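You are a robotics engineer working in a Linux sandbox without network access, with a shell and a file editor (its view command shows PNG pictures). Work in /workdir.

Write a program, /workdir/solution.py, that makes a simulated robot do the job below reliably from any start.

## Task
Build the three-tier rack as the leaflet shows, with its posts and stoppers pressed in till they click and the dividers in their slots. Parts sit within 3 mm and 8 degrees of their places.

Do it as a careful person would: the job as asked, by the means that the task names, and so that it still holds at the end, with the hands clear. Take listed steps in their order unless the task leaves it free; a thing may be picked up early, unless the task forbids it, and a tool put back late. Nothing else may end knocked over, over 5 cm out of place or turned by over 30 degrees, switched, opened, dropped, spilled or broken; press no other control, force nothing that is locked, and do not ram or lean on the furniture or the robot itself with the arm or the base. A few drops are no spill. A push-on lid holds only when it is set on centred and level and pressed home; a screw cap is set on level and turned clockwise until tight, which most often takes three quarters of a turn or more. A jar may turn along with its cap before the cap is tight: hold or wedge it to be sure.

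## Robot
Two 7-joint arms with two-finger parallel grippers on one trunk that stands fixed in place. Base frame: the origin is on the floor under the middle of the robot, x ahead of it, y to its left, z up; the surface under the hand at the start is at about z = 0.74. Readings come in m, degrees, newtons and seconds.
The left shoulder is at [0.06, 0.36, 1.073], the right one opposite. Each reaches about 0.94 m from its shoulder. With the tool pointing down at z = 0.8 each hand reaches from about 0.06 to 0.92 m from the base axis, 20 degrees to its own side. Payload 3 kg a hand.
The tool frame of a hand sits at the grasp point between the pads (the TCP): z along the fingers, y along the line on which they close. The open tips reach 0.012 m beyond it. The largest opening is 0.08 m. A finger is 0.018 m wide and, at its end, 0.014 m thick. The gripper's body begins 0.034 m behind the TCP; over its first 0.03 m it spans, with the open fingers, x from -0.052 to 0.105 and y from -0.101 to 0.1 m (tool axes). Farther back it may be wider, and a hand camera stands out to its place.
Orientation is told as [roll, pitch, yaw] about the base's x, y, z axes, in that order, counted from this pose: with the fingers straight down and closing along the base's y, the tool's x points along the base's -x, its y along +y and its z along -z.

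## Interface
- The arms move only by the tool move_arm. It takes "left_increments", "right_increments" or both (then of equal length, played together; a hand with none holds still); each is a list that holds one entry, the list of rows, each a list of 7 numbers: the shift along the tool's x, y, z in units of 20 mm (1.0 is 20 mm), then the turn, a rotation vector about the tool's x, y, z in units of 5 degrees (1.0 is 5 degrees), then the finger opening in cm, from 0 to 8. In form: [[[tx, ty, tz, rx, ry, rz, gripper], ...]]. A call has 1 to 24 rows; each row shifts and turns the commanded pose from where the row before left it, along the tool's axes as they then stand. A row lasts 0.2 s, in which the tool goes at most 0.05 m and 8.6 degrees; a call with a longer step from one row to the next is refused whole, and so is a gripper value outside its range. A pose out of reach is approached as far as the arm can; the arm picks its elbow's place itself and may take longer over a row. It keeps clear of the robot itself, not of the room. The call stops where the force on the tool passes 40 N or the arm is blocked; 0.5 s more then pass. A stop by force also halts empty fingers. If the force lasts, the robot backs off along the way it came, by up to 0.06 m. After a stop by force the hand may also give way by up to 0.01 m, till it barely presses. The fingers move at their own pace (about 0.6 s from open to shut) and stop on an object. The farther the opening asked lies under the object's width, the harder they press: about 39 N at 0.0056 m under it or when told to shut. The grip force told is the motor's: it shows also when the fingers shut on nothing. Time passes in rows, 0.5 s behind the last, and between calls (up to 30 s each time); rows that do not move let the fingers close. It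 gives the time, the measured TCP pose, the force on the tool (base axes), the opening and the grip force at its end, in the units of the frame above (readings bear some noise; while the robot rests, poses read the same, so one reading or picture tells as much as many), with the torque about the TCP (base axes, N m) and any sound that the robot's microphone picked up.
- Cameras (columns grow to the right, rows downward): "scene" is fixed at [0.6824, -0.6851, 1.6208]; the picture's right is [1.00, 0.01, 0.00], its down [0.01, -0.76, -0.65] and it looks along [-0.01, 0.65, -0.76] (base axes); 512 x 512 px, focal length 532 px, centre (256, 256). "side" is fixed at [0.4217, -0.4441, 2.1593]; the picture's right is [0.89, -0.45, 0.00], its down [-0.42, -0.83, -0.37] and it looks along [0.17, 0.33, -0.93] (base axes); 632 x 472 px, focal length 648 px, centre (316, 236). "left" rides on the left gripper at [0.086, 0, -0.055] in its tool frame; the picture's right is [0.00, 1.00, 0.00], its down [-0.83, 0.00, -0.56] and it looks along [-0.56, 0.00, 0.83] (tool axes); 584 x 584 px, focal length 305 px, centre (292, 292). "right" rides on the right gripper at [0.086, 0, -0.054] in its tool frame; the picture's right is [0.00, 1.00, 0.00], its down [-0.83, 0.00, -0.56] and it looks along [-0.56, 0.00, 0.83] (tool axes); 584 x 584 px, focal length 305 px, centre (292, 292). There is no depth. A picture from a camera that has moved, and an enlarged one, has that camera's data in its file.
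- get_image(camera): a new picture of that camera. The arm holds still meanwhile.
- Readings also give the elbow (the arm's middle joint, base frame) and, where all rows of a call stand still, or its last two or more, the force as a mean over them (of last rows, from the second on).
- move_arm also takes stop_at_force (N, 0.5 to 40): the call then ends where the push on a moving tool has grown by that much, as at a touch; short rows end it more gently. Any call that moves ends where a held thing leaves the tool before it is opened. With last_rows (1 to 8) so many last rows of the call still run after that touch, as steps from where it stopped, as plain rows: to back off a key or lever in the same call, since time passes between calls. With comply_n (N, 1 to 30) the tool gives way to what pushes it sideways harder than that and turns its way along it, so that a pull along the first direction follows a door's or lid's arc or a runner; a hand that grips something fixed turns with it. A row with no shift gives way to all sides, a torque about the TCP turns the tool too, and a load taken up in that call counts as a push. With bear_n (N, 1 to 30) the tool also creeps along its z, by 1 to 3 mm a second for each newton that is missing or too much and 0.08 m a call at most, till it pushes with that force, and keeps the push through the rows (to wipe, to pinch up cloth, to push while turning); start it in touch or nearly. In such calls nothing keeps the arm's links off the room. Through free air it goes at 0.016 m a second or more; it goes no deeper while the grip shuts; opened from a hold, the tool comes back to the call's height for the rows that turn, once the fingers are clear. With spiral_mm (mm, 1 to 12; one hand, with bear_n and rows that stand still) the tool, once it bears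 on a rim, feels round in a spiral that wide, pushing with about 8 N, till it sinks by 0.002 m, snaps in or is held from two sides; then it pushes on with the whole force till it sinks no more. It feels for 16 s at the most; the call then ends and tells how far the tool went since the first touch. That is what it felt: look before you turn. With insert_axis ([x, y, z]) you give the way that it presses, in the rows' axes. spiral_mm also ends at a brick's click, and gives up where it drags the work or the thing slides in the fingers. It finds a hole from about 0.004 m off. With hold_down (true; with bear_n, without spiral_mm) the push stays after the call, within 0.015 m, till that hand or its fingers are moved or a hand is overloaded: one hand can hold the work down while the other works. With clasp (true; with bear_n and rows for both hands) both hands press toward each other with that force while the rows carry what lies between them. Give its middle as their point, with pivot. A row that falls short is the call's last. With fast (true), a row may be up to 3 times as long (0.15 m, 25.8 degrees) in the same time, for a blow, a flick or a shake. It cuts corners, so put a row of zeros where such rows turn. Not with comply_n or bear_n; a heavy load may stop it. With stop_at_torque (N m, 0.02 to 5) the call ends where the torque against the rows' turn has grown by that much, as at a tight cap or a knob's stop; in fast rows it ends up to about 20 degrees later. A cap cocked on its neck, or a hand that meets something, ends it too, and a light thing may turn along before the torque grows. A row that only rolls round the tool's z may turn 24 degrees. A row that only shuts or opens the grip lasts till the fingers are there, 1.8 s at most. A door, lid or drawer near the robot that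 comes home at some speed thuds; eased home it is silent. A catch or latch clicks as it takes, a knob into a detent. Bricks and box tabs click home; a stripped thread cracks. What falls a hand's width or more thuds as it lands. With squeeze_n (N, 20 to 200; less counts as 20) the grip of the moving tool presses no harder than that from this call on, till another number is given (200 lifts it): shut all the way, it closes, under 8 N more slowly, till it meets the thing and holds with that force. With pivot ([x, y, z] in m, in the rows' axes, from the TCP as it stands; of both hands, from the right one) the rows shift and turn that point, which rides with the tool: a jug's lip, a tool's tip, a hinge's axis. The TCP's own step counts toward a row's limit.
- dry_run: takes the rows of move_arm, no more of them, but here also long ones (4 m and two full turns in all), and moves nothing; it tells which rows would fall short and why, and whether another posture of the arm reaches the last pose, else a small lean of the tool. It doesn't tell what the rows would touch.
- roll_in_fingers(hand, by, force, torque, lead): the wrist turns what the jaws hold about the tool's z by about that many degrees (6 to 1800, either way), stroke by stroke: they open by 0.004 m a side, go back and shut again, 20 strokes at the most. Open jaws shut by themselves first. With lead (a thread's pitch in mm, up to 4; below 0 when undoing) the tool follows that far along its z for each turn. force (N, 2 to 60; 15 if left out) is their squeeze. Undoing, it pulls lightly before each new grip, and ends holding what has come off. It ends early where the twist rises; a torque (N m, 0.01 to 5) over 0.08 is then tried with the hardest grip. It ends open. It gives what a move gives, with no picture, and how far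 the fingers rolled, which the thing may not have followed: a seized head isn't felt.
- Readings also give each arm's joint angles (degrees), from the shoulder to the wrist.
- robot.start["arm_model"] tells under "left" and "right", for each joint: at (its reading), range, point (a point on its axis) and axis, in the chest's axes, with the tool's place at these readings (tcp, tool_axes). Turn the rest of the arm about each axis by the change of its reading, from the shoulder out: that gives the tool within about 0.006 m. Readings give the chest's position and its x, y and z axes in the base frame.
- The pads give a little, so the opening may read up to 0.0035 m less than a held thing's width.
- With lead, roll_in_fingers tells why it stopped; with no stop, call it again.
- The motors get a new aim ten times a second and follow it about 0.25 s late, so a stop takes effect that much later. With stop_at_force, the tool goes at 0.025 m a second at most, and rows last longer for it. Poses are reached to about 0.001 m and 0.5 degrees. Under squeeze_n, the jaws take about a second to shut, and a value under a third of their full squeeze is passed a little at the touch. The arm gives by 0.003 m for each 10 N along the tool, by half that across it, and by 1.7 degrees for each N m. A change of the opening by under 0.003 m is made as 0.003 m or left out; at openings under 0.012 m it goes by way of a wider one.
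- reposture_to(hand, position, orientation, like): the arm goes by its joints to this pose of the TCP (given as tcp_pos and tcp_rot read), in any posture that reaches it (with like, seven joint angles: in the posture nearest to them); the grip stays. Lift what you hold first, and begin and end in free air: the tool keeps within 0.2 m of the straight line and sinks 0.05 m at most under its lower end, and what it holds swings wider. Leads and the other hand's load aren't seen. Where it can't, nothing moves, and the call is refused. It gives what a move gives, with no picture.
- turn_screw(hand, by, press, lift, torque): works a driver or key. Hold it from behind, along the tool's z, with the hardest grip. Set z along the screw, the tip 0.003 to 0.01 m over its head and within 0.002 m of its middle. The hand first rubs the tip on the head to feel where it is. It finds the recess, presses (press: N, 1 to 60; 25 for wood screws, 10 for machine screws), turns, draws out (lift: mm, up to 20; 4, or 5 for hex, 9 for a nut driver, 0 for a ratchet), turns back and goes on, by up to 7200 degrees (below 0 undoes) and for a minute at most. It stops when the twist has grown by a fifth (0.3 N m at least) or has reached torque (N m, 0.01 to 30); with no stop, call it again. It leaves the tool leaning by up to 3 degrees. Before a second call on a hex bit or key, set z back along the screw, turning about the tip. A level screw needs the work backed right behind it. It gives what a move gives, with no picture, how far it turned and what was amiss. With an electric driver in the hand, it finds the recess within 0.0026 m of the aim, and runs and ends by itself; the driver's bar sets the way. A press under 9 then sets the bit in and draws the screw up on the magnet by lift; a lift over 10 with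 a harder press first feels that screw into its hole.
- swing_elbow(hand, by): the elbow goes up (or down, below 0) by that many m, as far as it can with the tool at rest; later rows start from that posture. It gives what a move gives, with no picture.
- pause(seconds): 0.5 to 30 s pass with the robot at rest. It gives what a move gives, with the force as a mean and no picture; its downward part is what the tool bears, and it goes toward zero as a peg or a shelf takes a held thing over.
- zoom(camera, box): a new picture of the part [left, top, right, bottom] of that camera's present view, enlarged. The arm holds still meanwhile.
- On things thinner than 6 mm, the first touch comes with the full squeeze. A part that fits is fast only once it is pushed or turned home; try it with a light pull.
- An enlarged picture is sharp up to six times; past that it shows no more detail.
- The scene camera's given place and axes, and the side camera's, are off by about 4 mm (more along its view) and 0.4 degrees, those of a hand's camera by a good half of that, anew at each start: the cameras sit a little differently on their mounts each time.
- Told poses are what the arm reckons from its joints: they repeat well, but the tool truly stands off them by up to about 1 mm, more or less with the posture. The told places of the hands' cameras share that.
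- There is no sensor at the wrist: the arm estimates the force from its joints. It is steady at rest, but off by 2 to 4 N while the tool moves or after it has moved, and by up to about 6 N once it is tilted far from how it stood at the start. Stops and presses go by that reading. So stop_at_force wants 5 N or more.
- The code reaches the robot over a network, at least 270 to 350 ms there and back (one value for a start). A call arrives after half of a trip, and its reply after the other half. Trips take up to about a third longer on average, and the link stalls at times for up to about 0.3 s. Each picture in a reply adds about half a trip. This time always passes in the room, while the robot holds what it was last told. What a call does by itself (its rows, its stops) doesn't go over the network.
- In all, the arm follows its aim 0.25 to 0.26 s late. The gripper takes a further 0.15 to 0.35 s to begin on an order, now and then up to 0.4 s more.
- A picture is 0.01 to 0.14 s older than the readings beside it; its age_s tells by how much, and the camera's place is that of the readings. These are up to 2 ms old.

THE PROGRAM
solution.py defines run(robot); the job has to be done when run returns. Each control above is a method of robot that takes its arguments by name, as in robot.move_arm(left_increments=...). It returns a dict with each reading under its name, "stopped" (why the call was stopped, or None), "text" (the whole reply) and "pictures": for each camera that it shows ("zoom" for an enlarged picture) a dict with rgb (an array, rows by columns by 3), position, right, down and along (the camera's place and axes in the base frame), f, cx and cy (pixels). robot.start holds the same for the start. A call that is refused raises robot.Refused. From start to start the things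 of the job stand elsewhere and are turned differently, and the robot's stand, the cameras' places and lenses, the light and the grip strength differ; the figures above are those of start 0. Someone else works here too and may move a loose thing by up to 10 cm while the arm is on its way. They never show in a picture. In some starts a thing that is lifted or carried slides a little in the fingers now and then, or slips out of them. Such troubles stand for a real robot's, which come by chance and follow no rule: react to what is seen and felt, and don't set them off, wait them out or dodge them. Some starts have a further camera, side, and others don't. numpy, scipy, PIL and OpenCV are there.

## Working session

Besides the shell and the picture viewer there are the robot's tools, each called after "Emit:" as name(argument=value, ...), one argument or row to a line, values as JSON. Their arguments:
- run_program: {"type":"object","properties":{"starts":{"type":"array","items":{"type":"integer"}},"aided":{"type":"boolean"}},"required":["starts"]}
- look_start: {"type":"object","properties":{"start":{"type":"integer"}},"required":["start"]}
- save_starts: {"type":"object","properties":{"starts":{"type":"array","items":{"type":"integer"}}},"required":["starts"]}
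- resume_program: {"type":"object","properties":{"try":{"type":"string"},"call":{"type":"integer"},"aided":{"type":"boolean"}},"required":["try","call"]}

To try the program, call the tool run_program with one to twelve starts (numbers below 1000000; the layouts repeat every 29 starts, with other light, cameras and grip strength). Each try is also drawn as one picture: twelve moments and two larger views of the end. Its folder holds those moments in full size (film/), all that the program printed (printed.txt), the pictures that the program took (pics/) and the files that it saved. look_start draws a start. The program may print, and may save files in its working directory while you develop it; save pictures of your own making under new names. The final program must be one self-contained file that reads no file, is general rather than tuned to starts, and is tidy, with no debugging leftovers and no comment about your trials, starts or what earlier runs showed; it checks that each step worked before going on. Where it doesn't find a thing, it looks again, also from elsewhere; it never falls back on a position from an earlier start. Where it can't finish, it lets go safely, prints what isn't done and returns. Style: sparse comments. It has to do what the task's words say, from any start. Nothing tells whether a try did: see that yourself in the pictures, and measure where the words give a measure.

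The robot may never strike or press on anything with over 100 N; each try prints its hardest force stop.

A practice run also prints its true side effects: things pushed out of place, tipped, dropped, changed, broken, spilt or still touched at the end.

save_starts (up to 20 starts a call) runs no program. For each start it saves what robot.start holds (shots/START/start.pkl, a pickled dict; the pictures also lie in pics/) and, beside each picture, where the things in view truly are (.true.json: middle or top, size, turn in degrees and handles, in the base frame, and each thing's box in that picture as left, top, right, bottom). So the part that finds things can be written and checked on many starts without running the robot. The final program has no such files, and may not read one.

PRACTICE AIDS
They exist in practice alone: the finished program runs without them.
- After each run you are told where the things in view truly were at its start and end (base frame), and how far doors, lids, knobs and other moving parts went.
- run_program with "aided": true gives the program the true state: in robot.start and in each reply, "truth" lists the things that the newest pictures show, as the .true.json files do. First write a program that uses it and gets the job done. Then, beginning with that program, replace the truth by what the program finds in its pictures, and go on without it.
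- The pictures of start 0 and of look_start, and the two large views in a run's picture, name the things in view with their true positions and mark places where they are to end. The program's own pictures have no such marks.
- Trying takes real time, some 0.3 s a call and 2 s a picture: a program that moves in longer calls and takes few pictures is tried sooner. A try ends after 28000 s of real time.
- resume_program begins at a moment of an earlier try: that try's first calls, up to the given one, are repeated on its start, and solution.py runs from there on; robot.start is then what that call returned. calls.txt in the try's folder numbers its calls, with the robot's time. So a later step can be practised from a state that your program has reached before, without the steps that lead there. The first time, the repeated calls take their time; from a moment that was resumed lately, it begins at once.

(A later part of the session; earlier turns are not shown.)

```bash
cd /workdir && cat src/40_arm.py src/50_planning.py
```

```text
class Trouble(Exception):
    """A step went wrong and may be tried again."""


def frames(stances):
    """A stance is x, y, z, yaw, roll and pitch, which tips the hand about its closing axis."""
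    stances = np.atleast_2d(stances)
    result = np.tile(np.eye(4), (len(stances), 1, 1))
    result[:, :3, :3] = Rotation.from_euler('ZXY', stances[:, 3:], degrees=True).as_matrix() @ DOWN
    result[:, :3, 3] = stances[:, :3]
    return result


def stance_of(tool, yaw):
    angles = Rotation.from_matrix(tool[..., :3, :3] @ DOWN).as_euler('ZXY', degrees=True)
    angles[..., 0] = yaw + wrap(angles[..., 0] - yaw)
    return np.concatenate([tool[..., :3, 3], angles], -1)


def raised(stance, height):
    return stance + np.array([0, 0, height, 0, 0, 0])


def paced(path, step, turn=7.5):
    """Even steps along a path of stances."""
    path = np.asarray(path)
    moves = np.diff(path, axis=0)
    spans = np.maximum(np.linalg.norm(moves[:, :3], axis=1) / step, np.abs(moves[:, 3:]).sum(1) / turn)
    clock = np.concatenate([[0], np.cumsum(spans + 1e-9)])
    ticks = np.linspace(0, clock[-1], int(np.ceil(clock[-1])) + 1)
    return np.column_stack([np.interp(ticks, clock, values) for values in path.T])


def rows_along(path, opening):
    tools = frames(path)
    steps = np.linalg.inv(tools[:-1]) @ tools[1:]
    turns = Rotation.from_matrix(steps[:, :3, :3]).as_rotvec(degrees=True)
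    return np.column_stack([steps[:, :3, 3] / 0.02, turns / 5, np.full(len(steps), opening * 100)]).tolist()


def square(vectors, to):
    return unit(vectors - (vectors * to).sum(-1, keepdims=True) * to)


class Arm:
    def __init__(self, robot, side):
        start = robot.start
        self.robot, self.side, self.sign = robot, side, 1 if side == 'left' else -1
        chest = pose(start['chest position'], np.transpose(start['chest axes']))
        self.shoulder = apply(chest, start['arm_model'][side]['point'][0])
        self.other = self.held = self.hold = self.stance = None
        self.read(start)
        self.opening = 0.08
        self.clicked = False
        self.eye = Eye()
        self.lens = start['pictures'][side]
        self.mount = inverse(self.tool) @ camera_pose(self.lens)

    def read(self, reply):
        turn = Rotation.from_euler('xyz', reply[f'{self.side}_tcp_rot'], degrees=True).as_matrix() @ DOWN
        self.tool = pose(reply[f'{self.side}_tcp_pos'], turn)
        self.joints = np.array(reply[f'{self.side}_joint angles'])
        self.force = np.array(reply[f'{self.side}_force'])
        self.width = reply[f'{self.side}_grip_width']
        wound = self.sign * self.joints[6] + heading(self.tool[:3, 3] - self.shoulder)
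        self.stance = stance_of(self.tool, wound if self.stance is None else self.stance[3])
        if self.held:
            self.held.pose = self.tool @ self.hold

    def follow(self, path, **options):
        """Plays a path that begins at the present stance. Gives the reason if it was stopped."""
        rows = rows_along(path, self.opening)
        for first in range(0, len(rows), 24):
            reply = self.robot.move_arm(**{f'{self.side}_increments': [rows[first:first + 24]]}, **options)
            self.stance = path[min(first + 24, len(rows))]
            self.read(reply)
            self.other.read(reply)
            self.clicked |= any(word in reply['text'] for word in ('snap', 'click'))
            note_reply(self, reply, path[min(first + 24, len(rows))], options)  #D
            if reply['stopped']:
                return reply['stopped']
        return None

    def line(self, goal, step=0.02, **options):
        return self.follow(paced([self.stance, goal], step), **options)

    def go(self, path):
        stopped = self.follow(path)
        if stopped:
            raise Trouble(f'the {self.side} arm was stopped: {stopped}')

    def miss(self, goal):
        return np.linalg.norm(self.stance[:3] - goal[:3]) + 0.06 * DEG * np.linalg.norm(self.stance[3:] - goal[3:])

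    def settle(self, goal, within=0.6 * MM):
        for _ in range(4):
            if self.miss(goal) < within:
                break
            self.go(paced([self.stance, goal], 0.012))
        if self.miss(goal) > 4 * MM:
            raise Trouble(f'the {self.side} arm falls short')

    def lower(self, depth, force, step):
        return self.line(raised(self.stance, -depth), step, stop_at_force=force)

    def grip(self, opening):
        self.opening = opening
        self.follow(np.array([self.stance, self.stance]))

    def take(self, thing):
        self.held, self.hold = thing, inverse(self.tool) @ thing.pose

    def release(self, opening):
        self.held = None
        self.grip(opening)

    def reaches(self, path):
        try:
            reply = self.robot.dry_run(**{f'{self.side}_increments': [rows_along(path, self.opening)]})
        except self.robot.Refused:
            return False
        note('   dry', self.side, reply['text'][:260]) if 'every row' not in reply['text'] else None  #D
        return 'every row is in reach' in reply['text']

    def shot(self, about=None, size=None):
        """A picture from the hand camera, enlarged to show this size about a point if one is given."""
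        if about is None:
            picture = self.robot.get_image(camera=self.side)['pictures'][self.side]
        else:
            x, y, depth = apply(inverse(self.tool @ self.mount), about)
            f, centre = self.lens['f'], np.array([self.lens['cx'], self.lens['cy']])
            half = int(np.clip(size / 2 * f / max(depth, 0.05), 50, centre.min() - 1))
            middle = np.clip(centre + f * np.array([x, y]) / max(depth, 0.05), half, 2 * centre - half).astype(int)
            box = [*(middle - half).tolist(), *(middle + half).tolist()]
            picture = self.robot.zoom(camera=self.side, box=box)['pictures']['zoom']
        return Shot(picture, self.eye, [(self.tool, fingers(self.width) + PALM),
                                        (self.other.tool, fingers(self.other.width) + PALM + WRIST)])

    def posture(self, stances):
        """Rough arm postures with the elbow up: stretch, wrist bend and twist, and the wrist's and elbow's places."""
        stances = np.atleast_2d(stances)
        tools = frames(stances)
        pointing = tools[:, :3, 2]
        flange = tools[:, :3, 3] - 0.207 * pointing
        outward = square(flange - self.shoulder, pointing)
        stretch = np.linalg.norm(flange - 0.088 * outward - self.shoulder, axis=1)
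        offset = outward
        for _ in range(3):
            wrist = flange - 0.088 * offset
            span = np.linalg.norm(wrist - self.shoulder, axis=1, keepdims=True)
            line = (wrist - self.shoulder) / span
            up = square(UP, line)
            along = np.minimum((span ** 2 + 0.3266 ** 2 - 0.3928 ** 2) / (2 * span), 0.3266)
            elbow = self.shoulder + along * line + np.sqrt(np.maximum(0.3266 ** 2 - along ** 2, 0)) * up
            forearm = unit(wrist - elbow)
            forearm = 0.978 * forearm - 0.21 * square(up, forearm)
            offset = unit(square(forearm, pointing) + 0.3 * outward)
        bend = np.arccos(np.clip((forearm * pointing).sum(1), -1, 1)) / DEG * np.sign((forearm * outward).sum(1))
        twist = np.arctan2(-(offset * tools[:, :3, 1]).sum(1), -(offset * tools[:, :3, 0]).sum(1)) / DEG
        wound = stances[:, 3] - heading(stances[:, :3] - self.shoulder)
        return stretch, bend, self.sign * (wound + wrap(twist - wound)), wrist, elbow

    def unwound(self, stances):
        """The same poses with the yaw counted within the wrist's range."""
        middle = heading(stances[..., :3] - self.shoulder) - 45 * self.sign
        return np.concatenate([stances[..., :3], (middle + wrap(stances[..., 3] - middle))[..., None],
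                               stances[..., 4:]], -1)

    def strain(self, stances, rise=0.0):
        """How awkward each stance is, infinite where it is out of reach."""
        stances = np.atleast_2d(stances)
        stretch, bend, twist, _, _ = self.posture(stances)
        stretch = np.maximum(stretch, self.posture(raised(stances, rise))[0] - 0.004)
        cost = ((np.maximum(stretch - 0.64, 0) / 0.06) ** 2 + 0.5 * (stances[:, 5] / 45) ** 2
                + 1.5 * (np.maximum(25 - bend, 0) / 25) ** 2 + 0.5 * ((twist + 30) / 160) ** 2)
        possible = (stretch < 0.706) & (bend > -20) & (np.abs(twist + 45) < 155) & (np.abs(stances[:, 5]) < 100)
        return np.where(possible, cost, np.inf)

    def forearm(self, stances):
        _, _, _, wrist, elbow = self.posture(stances)
        return wrist[:, None] + np.linspace(0, 1, 6)[:, None] * (elbow - wrist)[:, None]


BODY = np.vstack([solid.cloud(0.01) for solid in PALM + WRIST[:2]] + [solid.cloud(0.014) for solid in WRIST[2:]])
FINGERS = [solid.cloud(0.003) for solid in fingers(0.0)]
CLOUDS = {kind: np.vstack([solid.cloud(0.012 if kind == 'tray' else 0.006) for solid in solids])
          for kind, solids in SHAPES.items()}
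PITCHES = (0, -12, 12, -24, 24, -35, 35, -45, 45)
LIFT = 0.02


def finger_cloud(opening):
    return np.vstack([cloud + (0, side * opening / 2, 0) for cloud, side in zip(FINGERS, (-1, 1))])


def hand_cloud(opening, held=None, hold=None):
    return np.vstack([BODY, finger_cloud(opening)[::5]] + ([apply(hold, CLOUDS[held.kind])] if held else []))


class Room:
    """The heights of everything on the table, grown by several margins. The hand comes and goes from above."""

    def __init__(self, bench, things):
        self.top = bench.heights(things)
        beside = np.abs(FLOOR[..., 1] - bench.kit.pose[1, 3]) > 0.43
        self.tight = cv2.dilate(self.top, disc(0.002))
        self.snug = cv2.dilate(self.top, disc(0.006))
        self.wide = cv2.dilate(np.maximum(self.top, np.float32(TABLE + 0.06) * beside), disc(0.018))
        self.broad = cv2.dilate(self.top, np.ones((61, 61), np.uint8))
        self.known = {}

    @staticmethod
    def sunk(level, points):
        return (level[cell_of(points)] - points[..., 2]).max(-1)

    def crowding(self, arm, stance, opening):
        """How cramped the hand is at a stance, infinite where it would touch."""
        key = (arm.side, opening, *np.rint(stance * (2000, 2000, 2000, 1, 1, 1)))
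            tool = frames(stance)[0]
            tips, body = apply(tool, finger_cloud(opening)), apply(tool, BODY)
            if (self.sunk(self.tight, tips) > -0.8 * MM or self.sunk(self.snug, body) > -3 * MM
                    or self.sunk(self.broad, arm.forearm(stance)[0]) > -0.07):
                self.known[key] = np.inf
            else:
                self.known[key] = (0.4 * ramp(self.sunk(self.snug, tips), 0, 0.006)
                                   + 0.8 * ramp(self.sunk(self.wide, body), -0.012, 0.02))

    def in_sight(self, camera, point):
        line = point + unit(camera - point) * np.arange(0.03, np.linalg.norm(camera - point), 0.005)[:, None]
        return self.sunk(self.tight, line) < 0

    def route(self, arm, start, goal, cloud, level=False):
        """The corners of a path that goes up, across within reach, and down."""
        path = paced([start, goal], 0.01, 3)
        if len(path) <= 3:
            return [path]
        along = np.linspace(0, 1, len(path))
        if not level:
            path[:, 5] *= 1 - ramp(abs(goal[3] - start[3]), 40, 120) * np.minimum(1.3 * np.sin(np.pi * along), 1)
        low, free = path[:, 2].copy(), ramp(np.minimum(along, 1 - along) * len(path), 0, 4)
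        gaps = np.abs(along[:, None] - along) * len(path)
        for _ in range(3):
            excess = np.maximum(arm.posture(path)[0] - 0.695, 0)
            excess = np.max(excess - 0.004 * gaps, axis=1) * free
            path[:, :2] -= 1.1 * excess[:, None] * unit(path[:, :2] - arm.shoulder[:2])
            tools = frames(path)
            points = cloud @ tools[:, :3, :3].transpose(0, 2, 1) + tools[:, None, :3, 3]
            need = path[:, 2] + np.maximum(self.sunk(self.wide, points) + LIFT,
                                           self.sunk(self.broad, arm.forearm(path)) + 0.08)
            need = np.maximum(np.max(need - 0.012 * np.maximum(gaps - 2, 0), axis=1), low)
            path[:, 2] = np.minimum(np.maximum.accumulate(need), np.maximum.accumulate(need[::-1])[::-1])
        return [np.array([start, path[0]]), path, np.array([path[-1], goal])]


def sweep(legs, step):
    """Rows' stances along the legs of a route, which keep its corners."""
    pieces = [paced(leg, step)[1:] for leg in legs if np.abs(leg[-1] - leg[0]).max() > 1e-5]
    return np.vstack([legs[0][:1], *pieces, legs[-1][-1:]])


def grips(thing, any_way=False):
    """Ways to take hold of a thing: the stance, the opening and a cost."""
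    def stances(points, yaws, opening, pitches=PITCHES, rest=None):
        for (point, cost), yaw, pitch in itertools.product(points, yaws, pitches):
            x, y, z = apply(thing.pose, point)
            if rest is not None:
                z = max(z, rest + 0.012 * np.cos(pitch * DEG) + 0.009 * abs(np.sin(pitch * DEG)) + 1.6 * MM)
            yield np.array([x, y, z, yaw, 0, pitch]), opening, cost

    bearing = heading(thing.pose[:3, 0])
    if thing.kind == 'tray':
        for side in (-1, 1):
            yield from stances([((0, side * 0.0615, 0.030), 0)], (bearing, bearing + 180), 0.022)
            yield from stances([((side * 0.0915, 0, 0.030), 0.4)], (bearing + 90, bearing - 90), 0.022)
    elif thing.kind == 'divider':
        points = [((x, 0, 0.032), 25 * abs(x)) for x in (0, -0.015, 0.015, -0.03, 0.03)]
        yield from stances(points, (bearing, bearing + 180), 0.02)
    elif lean(thing.pose) < 30:
        points = {'post': [(UP * 0.069, 0), (UP * 0.074, 0.3)], 'stopper': [(UP * 0.028, 0), (UP * 0.031, 0.5)]}
        yield from stances(points[thing.kind], range(0, 360, 15), 2 * RADIUS[thing.kind] + 0.014)
    else:
        bearing, rest = heading(thing.pose[:3, 2]), thing.middle[2] - RADIUS[thing.kind]
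        if thing.kind == 'post':
            yield from stances([(UP * 0.060, 0), (UP * 0.045, 0.3)], (bearing, bearing + 180), 0.032, rest=rest)
            return
        points = [(UP * 0.024, 0), (UP * 0.027, 0.15), (UP * 0.029, 0.4), (UP * 0.031, 0.8)]
        yield from stances(points, (bearing, bearing + 180), 0.036, rest=rest)
        if any_way:
            for turn, height, opening, cost in ((20, 0.023, 0.04, 0.6), (90, 0.0165, 0.046, 0.8),
                                                (70, 0.018, 0.05, 1.5), (45, 0.022, 0.056, 2.0)):
                yaws = {(bearing + side * turn + back) % 360 for side in (-1, 1) for back in (0, 180)}
                yield from stances([(UP * height, cost)], yaws, opening, rest=rest)


def alike(kind, goal):
    """The poses that look the same as this one."""
    turns = range(0, 360, 15) if kind in RADIUS and lean(goal) < 30 else (0,) if kind in RADIUS else (0, 180)
    return [goal @ flat(0, 0, 0, turn) for turn in turns]


class Plan:
    def __init__(self, cost, arm, thing, pick, opening, place, goal):
        self.cost, self.arm, self.thing, self.pick, self.opening = cost, arm, thing, pick, opening
        self.place, self.goal = place, goal


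def plans(arm, thing, goals, before, after, any_way=False, near=None, count=4):
    """The best ways for an arm to take a thing in one room and to set it at one of the goals in another."""
    picks, openings, costs = (np.array(values) for values in zip(*grips(thing, any_way)))
    picks = arm.unwound(picks)
    costs = costs + arm.strain(picks, 0.1 if thing.kind == 'post' else 0.05)
    if near is not None:
        costs = costs + np.minimum(np.abs(picks - near) @ (20, 20, 20, 0.05, 0, 0.05), 1.5)
    keep = np.flatnonzero(np.isfinite(costs))
    if not len(keep):
        return []
    targets = np.array([goal for goal, _ in goals])
    tools = targets[None] @ (inverse(thing.pose) @ frames(picks[keep]))[:, None]
    places = arm.unwound(stance_of(tools.reshape(-1, 4, 4), 0.0))
    grip, goal = keep.repeat(len(goals)), np.tile(np.arange(len(goals)), len(keep))
    total = (costs[grip] + np.array([cost for _, cost in goals])[goal] + arm.strain(places, 0.07)
             + np.abs(places[:, 3] - picks[grip, 3]) / 300)
    found, limit = [], np.inf
    for k in np.argsort(total):
        if total[k] >= limit:
            break
        pick, opening = picks[grip[k]], openings[grip[k]]
        cost = total[k] + before.crowding(arm, pick, opening)
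        if cost < limit:
            cost += after.crowding(arm, places[k], opening)
        if cost < limit:
            found.append(Plan(cost, arm, thing, pick, opening, places[k], targets[goal[k]]))
            found.sort(key=lambda plan: plan.cost)
            limit = found[count - 1].cost if len(found) >= count else np.inf
    return found[:count]
```

```bash
cd /workdir && cat dev.py probe5.py t_find.py
```

```text
import json,glob,pickle,numpy as np,cv2
from PIL import Image
from vis import load,save
def src(*names,g=None):
    g=g if g is not None else {}
    for f in sorted(glob.glob('/workdir/src/*.py')):
        if not names or any(n in f for n in names): exec(compile(open(f).read(),f,'exec'),g)
    return g
def truth(s):
    th={}
    for f in glob.glob(f'/workdir/shots/{s%29}/pics/*.true.json'):
        for t in json.load(open(f))['things']: th[(t['name'],tuple(t['centre']))]=t
    return list(th.values())
def true_things(G,s):
    out=[]
    for t in truth(s):
        c=t['centre']; n=t['name']
        if 'tray' in n: out.append(G['Thing']('tray',n.split()[0],G['flat'](c[0],c[1],c[2]-.02,t['yaw'])))
        if 'divider' in n: out.append(G['Thing']('divider','yellow',G['flat'](c[0],c[1],c[2]-.02,t['yaw']+90)))
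        if 'post' in n: out.append(G['Thing']('post','white',G['flat'](c[0],c[1],c[2]-.0455)))
    return out
def mount(G,s,side):
    d=pickle.load(open(f'/workdir/shots/{s%29}/start.pkl','rb'))
    from scipy.spatial.transform import Rotation as Ro
    T=G['pose'](d[side+'_tcp_pos'],Ro.from_euler('xyz',d[side+'_tcp_rot'],degrees=True).as_matrix()@G['DOWN'])
    return G['inverse'](T)@G['camera_pose'](d['pictures'][side])
def survey_shots(G,s):
    eyes={k:G['Eye']() for k in('left','right')}; shots=[]
    for f in sorted(glob.glob(f'/workdir/runs/007_start{s}/pics/*.png')):
        if '/000_' in f: continue
        side='left' if 'left' in f else 'right'; p=load(f)
        T=G['camera_pose'](p)@G['inverse'](mount(G,s,side))
        sh=G['Shot'](p,eyes[side],[(T,G['fingers'](0.08)+G['PALM'][:1])]); sh.name=f.split('/')[-1]; shots.append(sh)
    return eyes,shots
def overlay(sh,things,scene,span=None,scale=1):
    im=cv2.resize(np.clip(sh.rgb,0,255).astype(np.uint8),None,fx=scale,fy=scale,interpolation=cv2.INTER_CUBIC)
    for t in things:
        P,px,n=sh.outline(t,scene)
        if span: _,_,off,gr=sh.edges(t,scene,span)
        for i,q in enumerate(px):
            c=(0,255,0) if not span or np.isfinite(off[i]) else (255,0,0)
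            cv2.circle(im,tuple(int(round((v*scale-.5)*8)) for v in q),6,c,-1,cv2.LINE_AA,3)
    return im
import numpy as np
from scipy.spatial.transform import Rotation
DOWN=np.diag([-1.,1.,-1.])
def frame(q):
    T=np.eye(4); T[:3,:3]=Rotation.from_euler('ZXY',q[3:],degrees=True).as_matrix()@DOWN; T[:3,3]=q[:3]; return T
def stretch(q,sh):
    T=frame(q); z=T[:3,2]; d=sh-(T[:3,3]-0.207*z); h=d@z
    return np.hypot(np.linalg.norm(d-h*z)-0.088,h)
def rows(qs,g):
    out=[]
    for a,b in zip(qs,qs[1:]):
        D=np.linalg.inv(frame(a))@frame(b)
        out.append([*(D[:3,3]/0.02),*(Rotation.from_matrix(D[:3,:3]).as_rotvec(degrees=True)/5),g])
    return np.array(out).tolist()
def lerp(a,b,n): return [a+(b-a)*k/n for k in range(n+1)]
def steps(a,b): return max(1,int(np.ceil(max(np.linalg.norm(a[:3]-b[:3])/0.045,np.linalg.norm(a[3:]-b[3:])/8.2))))
def run(robot):
    st=robot.start; q={}; SH={'left':np.array([.06,.36,1.073]),'right':np.array([.06,-.36,1.073])}
    for s in SH: q[s]=np.array([*st[s+'_tcp_pos'],0,0,0.])
    def both(t):
        n=max(steps(q[s],t[s]) for s in t); R={s:rows(lerp(q[s],t[s],n),8) for s in t}
        for i in range(0,n,24): o=robot.move_arm(**{s+'_increments':[R[s][i:i+24]] for s in t})
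        q.update(t); print(o['stopped'],[(np.round(t[s],3),o[s+'_tcp_pos'],o[s+'_joint angles']) for s in t])
        for s in t: robot.get_image(camera=s)
    def aim(s,P,yaw,pitch,dist):
        a=np.array([0,0,0,yaw,0,pitch],float); R=frame(a)[:3,:3]
        a[:3]=np.array(P)-R@(np.array([.086,0,-.055])+dist*np.array([-.37,0,.93]))
        a[2]=max(a[2],0.94)
        while stretch(a,SH[s])>0.685: a[:2]-=0.005*(a[:2]-SH[s][:2])/np.linalg.norm(a[:2]-SH[s][:2])
        return a
    tr={t['name'].split()[0]:np.array(t['centre']) for t in st['truth'] if 'tray' in t['name']}
    both({'left':np.array([.56,.2,1.1,0,0,0]),'right':np.array([.56,-.26,1.1,0,0,0])})
    P={'left':tr['pink'],'right':tr['teal']}; sg={'left':-1,'right':1}
    for yaw,pitch,dist,back in((0,-15,.26,0.04),(90,0,.27,0.04),(170,25,.27,0.04)):
        both({s:aim(s,P[s]-[back,0,0],sg[s]*yaw,pitch,dist) for s in P})
    both({'left':np.array([.45,.45,1.1,-90,0,0]),'right':aim('right',tr['lavender'],170,25,.33)})
    if abs(st['left_tcp_pos'][0]-0.5693)<1e-3:
        both({'left':np.array([.5,.4,1.05,0,0,0]),'right':np.array([.45,-.5,1.1,0,0,0])})
        first=True
        for z,yaw,pitch in((.85,-25,0),(.85,-25,-30),(.85,-25,-45),(1.01,-25,-45),(1.01,-25,-70),(1.01,-25,-90),(1.01,-70,-90),(1.01,-205,60),(1.01,-205,90),(.77,-205,45),(.77,40,45)):
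            res=[]
            for lim in(.66,.69,.70,.71,.716):
                a=np.array([.5,.2,z,yaw,0,pitch]); d=np.array([np.cos(-.45),np.sin(-.45)]); a[:2]=SH['left'][:2]+d*.5
                while stretch(a,SH['left'])<lim: a[:2]+=0.001*d
                o=robot.dry_run(left_increments=[rows(lerp(q['left'],a,8),8)])
                if first: print(o); first=False
                res.append((lim,round(np.linalg.norm(a[:2]-SH['left'][:2]),3),o['text'][:200]))
            print(z,yaw,pitch); [print('   ',r) for r in res]
from dev import *
import time,sys
G=src('10_','20_','30_'); globals().update(G)
np.set_printoptions(precision=3,suppress=True,linewidth=170)
ims=[]; out={}
for s in (23,4,13,17,19,21,22,28):
    eyes,shots=survey_shots(G,s); b=Bench(); t0=time.time()
    b.find_trays(shots,.15)
    fit(shots,b.scene,[resting(t) for t in b.things],(8,4,2),{sh:spread(.5,.04) for sh in shots},spread(2.5,.25))
    t1=time.time(); b.find_standing(shots); b.find_kit()
    fit(shots,b.scene,[resting(t) for t in b.things],(4,2),{sh:spread(.5,.04) for sh in shots},spread(2.5,.25))
    t2=time.time(); b.find_leaflet(shots); b.find_table(shots); b.find_stoppers(shots)
    st=b.loose('stopper'); q=fit(shots,b.scene,[resting(t,1,1,.1) for t in st],(2,))
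    th=true_things(G,s)
    e=max(min(np.linalg.norm(t.middle-u.middle) for u in b.things if u.kind==t.kind) for t in th)
    print(s,f'{t1-t0:.1f} {t2-t1:.1f} {time.time()-t2:.1f}s',[len(b.loose(k)) for k in('tray','post','divider','stopper')],f'max err {e*1000:.1f}',b.leaflet.pose[:2,3],len(b.doubts),round(heading(b.kit.pose[:3,0]),1))
    print('    ',*[f"{t.middle} {heading(-t.pose[:3,2]):.0f} t{lean(t.pose):.0f} q{q[t][1]:.2f} |" for t in st],[(t['centre'],t['yaw'],t['tilt']) for t in truth(s) if 'stopper' in t['name']])
    H=b.heights(b.things)+.003*b.bare; ims.append(cv2.applyColorMap((np.sqrt(np.clip((H-.74)/.2,0,1))*255).astype(np.uint8)[::-1,::-1],cv2.COLORMAP_TURBO)[...,::-1])
    out[s]=([(t.kind,t.colour,t.pose) for t in b.things],b.kit.pose,b.leaflet.pose,b.bare)
pickle.dump(out,open('/tmp/benches.pkl','wb'))
save('/tmp/m.png',[cv2.resize(i,None,fx=.55,fy=.55) for i in ims],4)
```

View /workdir/start0/pics/000_scene.png

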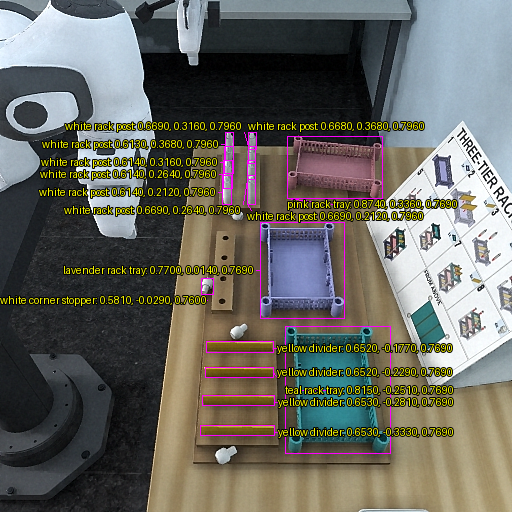

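```bash
cd /workdir && cat vis.py mont.py tab.py probe4.py; ls runs runs/007_start23 runs/006*; python3 tab.py 2>/dev/null | head -40
```

```text
import json,numpy as np,cv2
from PIL import Image
def load(path):
    p={k:(np.array(v) if isinstance(v,list) else v) for k,v in json.load(open(path.replace('.png','.json'))).items()}
    p['rgb']=np.array(Image.open(path).convert('RGB')); return p
def proj(p,P):
    d=np.asarray(P,float)-p['position']; z=d@p['along']
    return np.stack([p['cx']+p['f']*(d@p['right'])/z, p['cy']+p['f']*(d@p['down'])/z],-1)
def ray(p,u,v):
    return p['along']+p['right']*(u-p['cx'])/p['f']+p['down']*(v-p['cy'])/p['f']
def onz(p,u,v,z):
    r=ray(p,u,v); return p['position']+r*(z-p['position'][2])/r[2]
def rect(p,o,a,b,na,nb,res,grid=0.005):
    # plane o + i*res*a + j*res*b
    i,j=np.meshgrid(np.arange(na)-na//2,np.arange(nb)-nb//2)
    P=np.array(o)+res*(i[...,None]*np.array(a)+j[...,None]*np.array(b))
    uv=(proj(p,P)-0.5).astype(np.float32)
    im=cv2.remap(p['rgb'],uv[...,0],uv[...,1],cv2.INTER_CUBIC)
    if grid:
        ov=im.copy()
        n=int(max(na,nb)*res/grid/2)+1
        for k in range(-n,n+1):
            x=int(round(na//2+k*grid/res));y=int(round(nb//2+k*grid/res))
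            cv2.line(ov,(x,0),(x,nb),(255,255,0) if k else (255,0,0),1);cv2.line(ov,(0,y),(na,y),(255,255,0) if k else (255,0,0),1)
        im=cv2.addWeighted(im,0.65,ov,0.35,0)
        for k in range(-n,n+1):
            x=int(round(na//2+k*grid/res));y=int(round(nb//2+k*grid/res))
            cv2.putText(im,f'{k*grid*1000:.0f}',(x+2,10),0,0.35,(255,255,255));cv2.putText(im,f'{k*grid*1000:.0f}',(2,y-2),0,0.35,(255,255,255))
    return im
def save(name,ims,cols=None):
    cols=cols or len(ims)
    h=max(i.shape[0] for i in ims);w=max(i.shape[1] for i in ims)
    W=np.zeros((h*((len(ims)+cols-1)//cols),w*cols,3),np.uint8)
    for k,i in enumerate(ims):
        if i.ndim==2: i=np.dstack([i]*3)
        W[(k//cols)*h:(k//cols)*h+i.shape[0],(k%cols)*w:(k%cols)*w+i.shape[1]]=i
    Image.fromarray(W).save(name)
import sys
from PIL import Image
# mont.py out cols scale [r] files...
out,cols,sc=sys.argv[1],int(sys.argv[2]),float(sys.argv[3]); fs=sys.argv[4:]
rot=False
if fs[0]=='r': rot=True; fs=fs[1:]
from PIL import ImageDraw
ims=[Image.open(f).convert('RGB') for f in fs]
w=int(max(i.size[0] for i in ims)*sc);h=int(max(i.size[1] for i in ims)*sc)
W=Image.new('RGB',(w*cols,h*((len(ims)+cols-1)//cols)))
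for k,i in enumerate(ims):
    if rot: i=i.rotate(180)
    i=i.resize((int(i.size[0]*sc),int(i.size[1]*sc)),Image.LANCZOS)
    ImageDraw.Draw(i).text((3,3),fs[k].split('/')[-1],fill=(255,255,0))
    W.paste(i,((k%cols)*w,(k//cols)*h))
W.save(out)
import json,glob,pickle,sys
import numpy as np
for s in range(29):
    th={}
    for f in glob.glob(f'shots/{s}/pics/*.true.json'):
        for t in json.load(open(f))['things']:
            th[(t['name'],tuple(t['centre']))]=t
    d=pickle.load(open(f'shots/{s}/start.pkl','rb'))
    print('START',s,list(d['pictures']),'L',d['left_tcp_pos'],d['left_tcp_rot'],'R',d['right_tcp_pos'],d['right_tcp_rot'],'chest',d['chest position'], 'f',d['pictures']['left']['f'],d['pictures']['right']['f'])
    print('   ',' | '.join(f"{k[0].split()[0]} {t['centre']} {t['yaw']}" for k,t in sorted(th.items()) if 'tray' in k[0]))
    print('    stop',' | '.join(f"{t['centre']} {t['yaw']} t{t['tilt']}" for k,t in sorted(th.items()) if 'stopper' in k[0]))
    P=np.array([t['centre'] for k,t in th.items() if 'post' in k[0]]);D=np.array([t['centre'] for k,t in th.items() if 'divider' in k[0]])
    print('    posts',len(P),P.mean(0).round(3),{t['yaw'] for k,t in th.items() if 'post' in k[0]},'div',len(D),D.mean(0).round(3),{t['yaw'] for k,t in th.items() if 'divider' in k[0]}, {k[0] for k in th if not any(w in k[0] for w in ('post','tray','divider','stopper'))})
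def show(tag,A,o):
    s=A.side
    extra=[l for l in o['text'].split('\n') if not l.startswith(('left','right','t:','chest'))]
    print(tag,'t',o['t'],o[s+'_tcp_pos'],o[s+'_tcp_rot'],'F',o[s+'_force'],'T',o[s+'_wrist_torque'],'w',o[s+'_grip_width'],o[s+'_grasp_force'],o['stopped'],extra)
def run(robot):
    st=robot.start
    L=Arm(robot,'left',st);R=Arm(robot,'right',st)
    def raw(A,rows,**k):
        o=robot.move_arm(**{A.side+'_increments':[rows]},**k); A.take(o); return o
    def pic(A,z=None):
        robot.get_image(camera=A.side)
        if z: robot.zoom(camera=A.side,box=z)
    show('a',R,R.go([0.627,-0.24,0.85],rpy(0,0,0),g=2.0))
    show('p',R,robot.pause(seconds=1))
    for i in range(2): show('z',R,raw(R,[[0,0,0,0,0,0,2]]))
    for i in range(4): show('+y.2',R,raw(R,[[0,0.01,0,0,0,0,2]]))
    for i in range(4): show('-y.2',R,raw(R,[[0,-0.01,0,0,0,0,2]]))
    for i in range(3): show('rz.2',R,raw(R,[[0,0,0,0,0,0.04,2]]))
    for i in range(2): show('fix',R,R.go([0.627,-0.24,0.85],rpy(0,0,0)))
    show('down',R,R.go([0.627,-0.24,0.781],rpy(0,0,0),step=0.02))
    show('close',R,R.go(R.p,g=0))
    show('up',R,R.go([0.627,-0.24,0.85],step=0.02))
    pic(R,[192,192,392,584])
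    show('over',R,R.go([0.745,-0.08,0.85],rpy(0,0,0)))
    show('over',R,R.go([0.745,-0.08,0.825],rpy(0,0,0)))
    show('over',R,R.go([0.745,-0.08,0.825],rpy(0,0,0)))
    pic(R,[192,192,392,584])
    o=R.go([0.745,-0.08,0.775],rpy(0,0,0),step=0.005,stop_at_force=8); show('ins',R,o)
    show('p',R,robot.pause(seconds=0.5))
    pic(R)
    show('open',R,R.go(R.p,g=2))
    show('up',R,R.go([0.745,-0.08,0.9]))
    o=robot.get_image(camera='right'); print([t for t in o['truth'] if 'divider' in t['name'] or 'lav' in t['name']])
    R.go([0.55,-0.35,0.95])
    L.go([0.59,0.149,0.9],rpy(0,0,0),g=3.2)
    L.go([0.59,0.149,0.9],rpy(0,0,0),g=3.2)
    show('down',L,L.go([0.59,0.149,0.82],rpy(0,0,0),step=0.02))
    show('close',L,L.go(L.p,g=0))
    show('up',L,L.go([0.59,0.149,0.93],step=0.02))
    pic(L,[232,350,352,470]); robot.zoom(camera='left',box=[232,230,352,350])
    L.go([0.676,0.049,0.93],rpy(0,0,0))
    show('over',L,L.go([0.676,0.049,0.865],rpy(0,0,0)))
    show('over',L,L.go([0.676,0.049,0.865],rpy(0,0,0)))
    pic(L,[232,230,352,350])
    for i in range(16):
        show('dn',L,raw(L,[[0,0,0.1,0,0,0,0]]+[[0,0,0,0,0,0,0]]*2))
        if L.o['left_force'][2]>30: break
    pic(L,[232,230,352,350])
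    show('open',L,L.go(L.p,g=3.2))
    show('up',L,L.go([0.676,0.049,0.93]))
    o=robot.get_image(camera='left'); print([t for t in o['truth'] if 'post' in t['name'] or 'lav' in t['name']][:9])
runs:
003_start0
004_start23
005_start23
006_start23
007_start13
007_start17
007_start19
007_start21
007_start22
007_start23
007_start28
007_start4
008_start21

runs/006_start23:
calls.txt
film
film.png
pics
printed.txt
solution.py

runs/007_start23:
calls.txt
film
film.png
pics
printed.txt
solution.py
START 0 ['scene', 'right', 'left', 'side'] L [0.5563, 0.3371, 1.0778] [0.0, 0.0, 0.0] R [0.5095, -0.1381, 1.093] [0.0, 0.0, 0.0] chest [0.0002, 0.0001, 1.073] f 305.4 305.4
    lavender [0.77, 0.014, 0.769] -90.0 | pink [0.874, 0.336, 0.769] 172.0 | teal [0.815, -0.251, 0.769] -90.0
    stop [0.581, -0.029, 0.76] -13.0 t90
    posts 8 [0.641 0.29  0.796] {-180.0} div 4 [ 0.653 -0.255  0.769] {-90.0} set()
START 1 ['scene', 'right', 'left', 'side'] L [0.5357, 0.1948, 1.1021] [0.0, 0.0, 0.0] R [0.5312, -0.1871, 1.0169] [0.0, 0.0, 0.0] chest [0.0001, -0.0, 1.0731] f 305.4 305.4
    lavender [0.839, -0.089, 0.769] -91.0 | pink [0.886, 0.22, 0.769] -76.0 | teal [0.88, -0.355, 0.769] -91.0
    stop [0.703, -0.208, 0.76] 41.0 t90
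    posts 8 [0.716 0.19  0.796] {179.0} div 4 [ 0.716 -0.355  0.769] {-91.0} set()
START 2 ['scene', 'right', 'left', 'side'] L [0.5466, 0.2994, 1.0761] [0.0, 0.0, 0.0] R [0.5112, -0.1396, 0.9989] [0.0, 0.0, -0.1] chest [-0.0002, -0.0001, 1.073] f 305.4 305.4
    lavender [0.828, 0.001, 0.769] -58.0 | pink [0.883, 0.343, 0.769] 172.0 | teal [0.84, -0.265, 0.769] -90.0
    stop [0.754, 0.221, 0.76] 94.0 t90
    posts 8 [0.668 0.277 0.796] {180.0} div 4 [ 0.677 -0.268  0.769] {-90.0} set()
START 3 ['scene', 'right', 'left', 'side'] L [0.5631, 0.1134, 1.045] [0.0, -0.1, -0.1] R [0.4925, -0.2489, 1.0837] [0.0, 0.0, -0.1] chest [0.0001, -0.0001, 1.0729] f 305.4 305.4
    lavender [0.753, -0.122, 0.769] 81.0 | pink [0.769, 0.137, 0.769] -90.0 | teal [0.773, -0.393, 0.769] -90.0
    stop [0.583, -0.006, 0.76] 146.0 t90
    posts 8 [0.603 0.15  0.796] {180.0} div 4 [ 0.609 -0.395  0.769] {-90.0} set()
START 4 ['scene', 'right', 'left', 'side'] L [0.5176, 0.2388, 1.0692] [0.0, 0.0, 0.0] R [0.6329, -0.2421, 1.0308] [0.0, 0.1, 0.0] chest [-0.0, 0.0, 1.0731] f 305.4 305.4
    lavender [0.734, -0.05, 0.769] -89.0 | pink [0.77, 0.215, 0.769] -89.0 | teal [0.853, -0.37, 0.769] -5.0
    stop [0.63, -0.196, 0.76] -64.0 t90
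    posts 8 [0.604 0.226 0.796] {-179.0} div 4 [ 0.619 -0.319  0.769] {-89.0} set()
START 5 ['scene', 'right', 'left', 'side'] L [0.5737, 0.178, 1.0204] [0.0, -0.1, -0.2] R [0.5464, -0.2786, 1.0681] [0.0, 0.1, -0.1] chest [0.0002, 0.0, 1.073] f 305.4 305.4
    lavender [0.735, -0.071, 0.769] -90.0 | pink [0.775, 0.193, 0.769] -90.0 | teal [0.779, -0.337, 0.769] -90.0
    stop [0.618, -0.026, 0.76] 73.0 t90
    posts 8 [0.609 0.206 0.796] {180.0} div 4 [ 0.616 -0.339  0.769] {-90.0} set()
START 6 ['scene', 'right', 'left', 'side'] L [0.5712, 0.3366, 1.0384] [0.0, 0.0, 0.0] R [0.5467, -0.1596, 1.0977] [0.0, 0.0, 0.0] chest [0.0002, -0.0, 1.0731] f 305.4 305.4
    lavender [0.813, -0.065, 0.769] 89.0 | pink [0.777, 0.226, 0.769] -89.0 | teal [0.789, -0.304, 0.769] -89.0
    stop [0.625, 0.041, 0.76] 76.0 t90
    posts 8 [0.611 0.236 0.796] {-179.0} div 4 [ 0.626 -0.309  0.769] {-89.0} set()
START 7 ['scene', 'right', 'left', 'side'] L [0.4936, 0.178, 1.0993] [0.1, -0.1, -0.2] R [0.6213, -0.294, 1.0608] [0.0, 0.0, 0.0] chest [0.0001, -0.0002, 1.0729] f 305.4 305.4
    lavender [0.746, -0.049, 0.769] -93.0 | pink [0.797, 0.214, 0.769] -93.0 | teal [0.778, -0.316, 0.769] -93.0
    stop [0.606, 0.104, 0.76] 27.0 t90
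    posts 8 [0.632 0.235 0.796] {177.0} div 4 [ 0.615 -0.31   0.769] {-93.0} set()
START 8 ['scene', 'right', 'left', 'side'] L [0.5185, 0.2026, 1.0161] [0.0, 0.0, -0.1] R [0.5307, -0.222, 1.077] [0.0, 0.0, 0.0] chest [-0.0001, -0.0001, 1.0729] f 305.4 305.4
    lavender [0.785, -0.053, 0.769] -111.0 | pink [0.834, 0.299, 0.769] 12.0 | teal [0.79, -0.315, 0.769] -90.0
    stop [0.583, -0.194, 0.76] 86.0 t90
    posts 8 [0.617 0.227 0.796] {180.0} div 4 [ 0.627 -0.318  0.769] {-90.0} set()
START 9 ['scene', 'right', 'left', 'side'] L [0.4979, 0.3513, 1.0891] [0.0, 0.0, 0.0] R [0.5084, -0.1116, 1.0438] [0.0, 0.0, 0.0] chest [0.0002, 0.0, 1.073] f 305.4 305.4
    lavender [0.745, 0.001, 0.769] -176.0 | pink [0.782, 0.277, 0.769] -89.0 | teal [0.795, -0.253, 0.769] -89.0
    stop [0.628, 0.147, 0.76] -151.0 t90
    posts 8 [0.616 0.288 0.796] {-179.0} div 4 [ 0.632 -0.258  0.769] {-89.0} set()
```

```bash
cd /workdir && ls runs/006_start23/pics runs/004_start23/pics | grep png | tr '\n' ' '; python3 mont.py /tmp/m.png 4 0.6 runs/006_start23/pics/00[1-9]*.png; cat runs/006_start23/printed.txt | tail -32 | cut -c1-220
```

```text
000_left.png 000_right.png 000_scene.png 000_side.png 003_right.png 004_zoom.png 005_zoom.png 007_zoom.png 010_right.png 011_zoom.png 012_zoom.png 016_right.png 017_zoom.png 018_zoom.png 022_right.png 023_zoom.png 024_zoom.png 028_right.png 029_zoom.png 035_left.png 036_zoom.png 038_zoom.png 039_zoom.png 045_left.png 046_zoom.png 051_left.png 052_zoom.png 000_left.png 000_right.png 000_scene.png 000_side.png 025_right.png 026_zoom.png 031_right.png 032_zoom.png 036_right.png 039_right.png 048_left.png 049_zoom.png 050_zoom.png 055_left.png 056_zoom.png 077_left.png 078_zoom.png 082_left.png over t 27.9 [0.7456, -0.0793, 0.8248] [0.2, -0.2, 0.0] F [-0.6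, 2.6, -0.3] T [-0.23, -0.13, 0.02] w 0.004 30.1 None []
over t 28.9 [0.7447, -0.08, 0.8244] [0.2, -0.1, 0.0] F [0.0, 1.4, -0.6] T [-0.08, -0.07, 0.05] w 0.004 30.3 None []
STOP stopped in row 10 (right hand): the force on the tool changed by as much as was asked; the commanded pose now lies on the row's line, as far along as the tool got
ins t 32.9 [0.7444, -0.0799, 0.7841] [0.2, 0.1, 0.1] F [-0.9, 1.0, -1.2] T [-0.07, -0.18, 0.06] w 0.004 30.0 stopped in row 10 (right hand): the force on the tool changed by as much as was asked; the commanded pose now l
p t 34.2 [0.7445, -0.0799, 0.7841] [0.2, 0.1, 0.1] F [-0.8, 0.7, -1.4] T [-0.06, -0.17, 0.05] w 0.004 29.7 None []
open t 35.9 [0.7446, -0.0799, 0.7841] [-0.1, 0.5, 0.1] F [-1.4, 1.5, -1.9] T [-0.14, -0.24, 0.05] w 0.0199 0.0 None []
up t 37.4 [0.7437, -0.0806, 0.8993] [0.0, 0.3, 0.1] F [-0.5, 1.7, -1.5] T [-0.08, -0.21, 0.13] w 0.0199 0.0 None []
[{'name': 'lavender rack tray', 'centre': [0.746, -0.05, 0.769], 'size': [0.219, 0.159, 0.04], 'yaw': -90.0, 'tilt': 0, 'foot_top_z': [0.749, 0.789]}, {'name': 'yellow divider', 'centre': [0.746, -0.08, 0.773], 'size': [
down t 46.1 [0.5901, 0.1486, 0.8199] [-0.1, 0.0, -0.2] F [0.2, 1.4, 1.5] T [0.01, -0.14, 0.04] w 0.0325 0.0 None []
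close t 47.5 [0.5901, 0.1488, 0.8201] [-0.1, 0.0, -0.2] F [0.2, 1.5, 1.4] T [0.0, -0.16, 0.04] w 0.0181 30.2 None []
up t 49.5 [0.589, 0.1485, 0.9305] [-0.1, 0.0, -0.2] F [1.8, 0.9, 1.0] T [0.09, -0.19, -0.23] w 0.0181 30.2 None []
over t 54.0 [0.6762, 0.0497, 0.8648] [-0.1, -0.4, -0.2] F [-0.7, 1.1, 0.6] T [0.07, -0.2, -0.14] w 0.0181 30.1 None []
over t 55.1 [0.6752, 0.0491, 0.8643] [0.1, 0.3, -0.2] F [0.6, 0.9, 1.3] T [0.07, -0.15, -0.11] w 0.0181 30.5 None []
dn t 57.6 [0.6754, 0.0492, 0.8624] [0.1, 0.3, -0.2] F [-0.5, 0.1, 2.0] T [0.09, -0.24, 0.1] w 0.0181 30.6 None []
dn t 59.0 [0.6754, 0.0492, 0.8599] [0.1, 0.3, -0.2] F [0.5, -0.4, 3.4] T [0.12, 0.05, 0.06] w 0.0181 30.1 None []
dn t 60.4 [0.6754, 0.0492, 0.8584] [0.1, 0.3, -0.2] F [0.5, -0.4, 3.2] T [0.16, -0.05, 0.02] w 0.0181 29.8 None []
dn t 61.9 [0.6753, 0.0492, 0.8564] [0.1, 0.3, -0.2] F [1.6, 0.1, 2.1] T [0.16, -0.08, -0.01] w 0.0181 30.2 None []
dn t 63.3 [0.6753, 0.0492, 0.8543] [0.1, 0.3, -0.2] F [0.2, 0.8, 2.1] T [0.05, -0.3, 0.14] w 0.0181 29.9 None []
dn t 64.8 [0.6752, 0.0492, 0.8524] [0.1, 0.3, -0.2] F [1.7, 0.2, 3.6] T [0.15, -0.06, 0.09] w 0.0181 30.1 None []
dn t 66.2 [0.6754, 0.0491, 0.8504] [0.1, 0.3, -0.2] F [3.2, 0.7, 2.6] T [-0.02, 0.33, 0.16] w 0.0181 30.1 None []
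dn t 67.7 [0.6753, 0.0492, 0.8484] [0.1, 0.3, -0.2] F [1.4, 1.4, 3.1] T [0.08, 0.13, 0.12] w 0.0181 30.4 None []
dn t 69.1 [0.6753, 0.049, 0.8464] [0.1, 0.3, -0.2] F [1.5, 1.2, 1.9] T [0.09, -0.02, 0.12] w 0.0181 29.8 None []
dn t 70.5 [0.6754, 0.049, 0.8455] [0.1, 0.3, -0.2] F [1.4, 0.7, 3.9] T [0.05, -0.07, 0.32] w 0.0181 29.7 None []
dn t 72.0 [0.6757, 0.0488, 0.8454] [0.1, 0.3, -0.2] F [0.8, 1.0, 7.8] T [0.07, -0.04, 0.32] w 0.0181 30.4 None []
dn t 73.4 [0.6763, 0.0487, 0.8453] [0.2, 0.4, -0.2] F [-1.3, 2.0, 11.4] T [0.13, 0.03, 0.26] w 0.0181 30.0 None []
dn t 74.8 [0.6767, 0.0486, 0.8452] [0.2, 0.4, -0.2] F [-2.7, 2.5, 14.8] T [0.17, 0.1, 0.25] w 0.0181 30.0 None []
dn t 76.3 [0.6766, 0.0486, 0.8451] [0.1, 0.1, -0.2] F [-1.0, 1.7, 15.9] T [0.23, 0.07, 0.2] w 0.0181 30.3 None []
dn t 77.7 [0.676, 0.0488, 0.8441] [0.0, -0.1, -0.2] F [-2.9, 3.5, 17.9] T [0.01, -0.25, 0.22] w 0.0181 30.8 None ['heard: snap']
dn t 79.2 [0.6768, 0.0482, 0.844] [-0.1, -0.2, -0.2] F [-3.0, 4.8, 21.8] T [-0.25, -0.19, 0.1] w 0.0181 29.7 None []
open t 82.4 [0.6765, 0.0484, 0.8439] [-0.1, -0.2, -0.2] F [1.2, 0.8, -1.1] T [0.04, -0.02, -0.06] w 0.0319 0.0 None []
up t 83.8 [0.6757, 0.0489, 0.9185] [0.1, 0.4, -0.2] F [1.3, 2.4, 0.8] T [-0.06, -0.02, -0.04] w 0.0319 0.0 None []
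[{'name': 'lavender rack tray', 'centre': [0.746, -0.05, 0.769], 'size': [0.219, 0.159, 0.04], 'yaw': -90.0, 'tilt': 0, 'foot_top_z': [0.749, 0.789]}, {'name': 'white rack post', 'centre': [0.59, 0.305, 0.796], 'size': [Traceback (most recent call last):
  File "/workdir/mont.py", line 8, in <module>
    ims=[Image.open(f).convert('RGB') for f in fs]
         ~~~~~~~~~~^^^
    fp = builtins.open(filename, "rb")
FileNotFoundError: [Errno 2] No such file or directory: 'runs/006_start23/pics/00[1-9]*.png'
```

View /tmp/m.png

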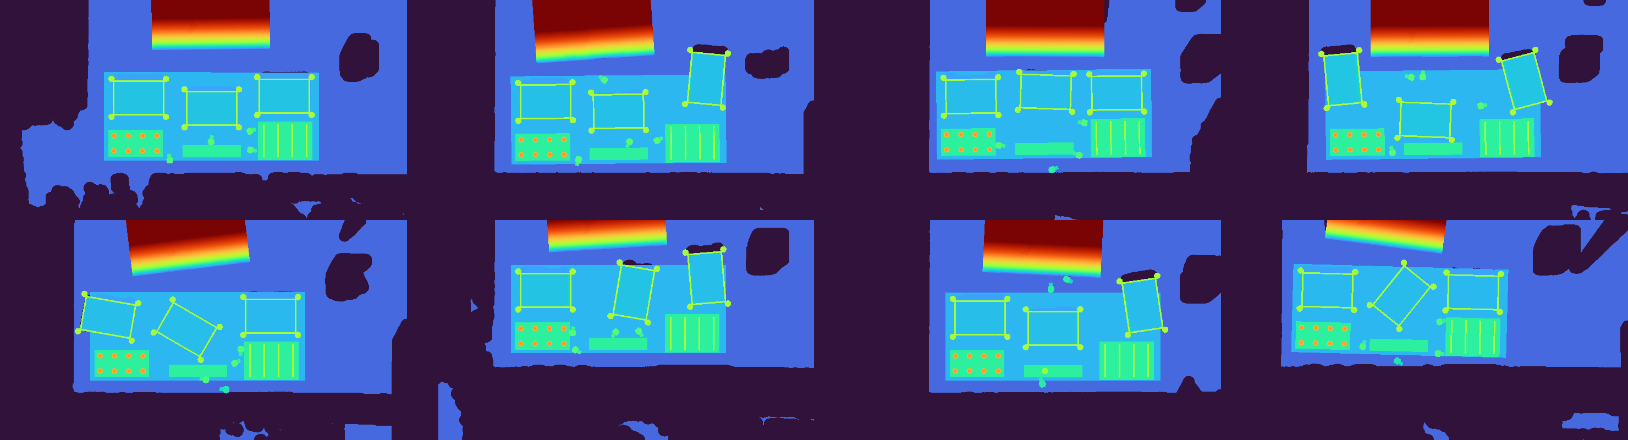

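```bash
cd /workdir && python3 mont.py /tmp/m.png 5 0.55 runs/006_start23/pics/0[2-9]*.png runs/004_start23/pics/0{10,11,22,23,45}*.png
```

```text
(no output)
```

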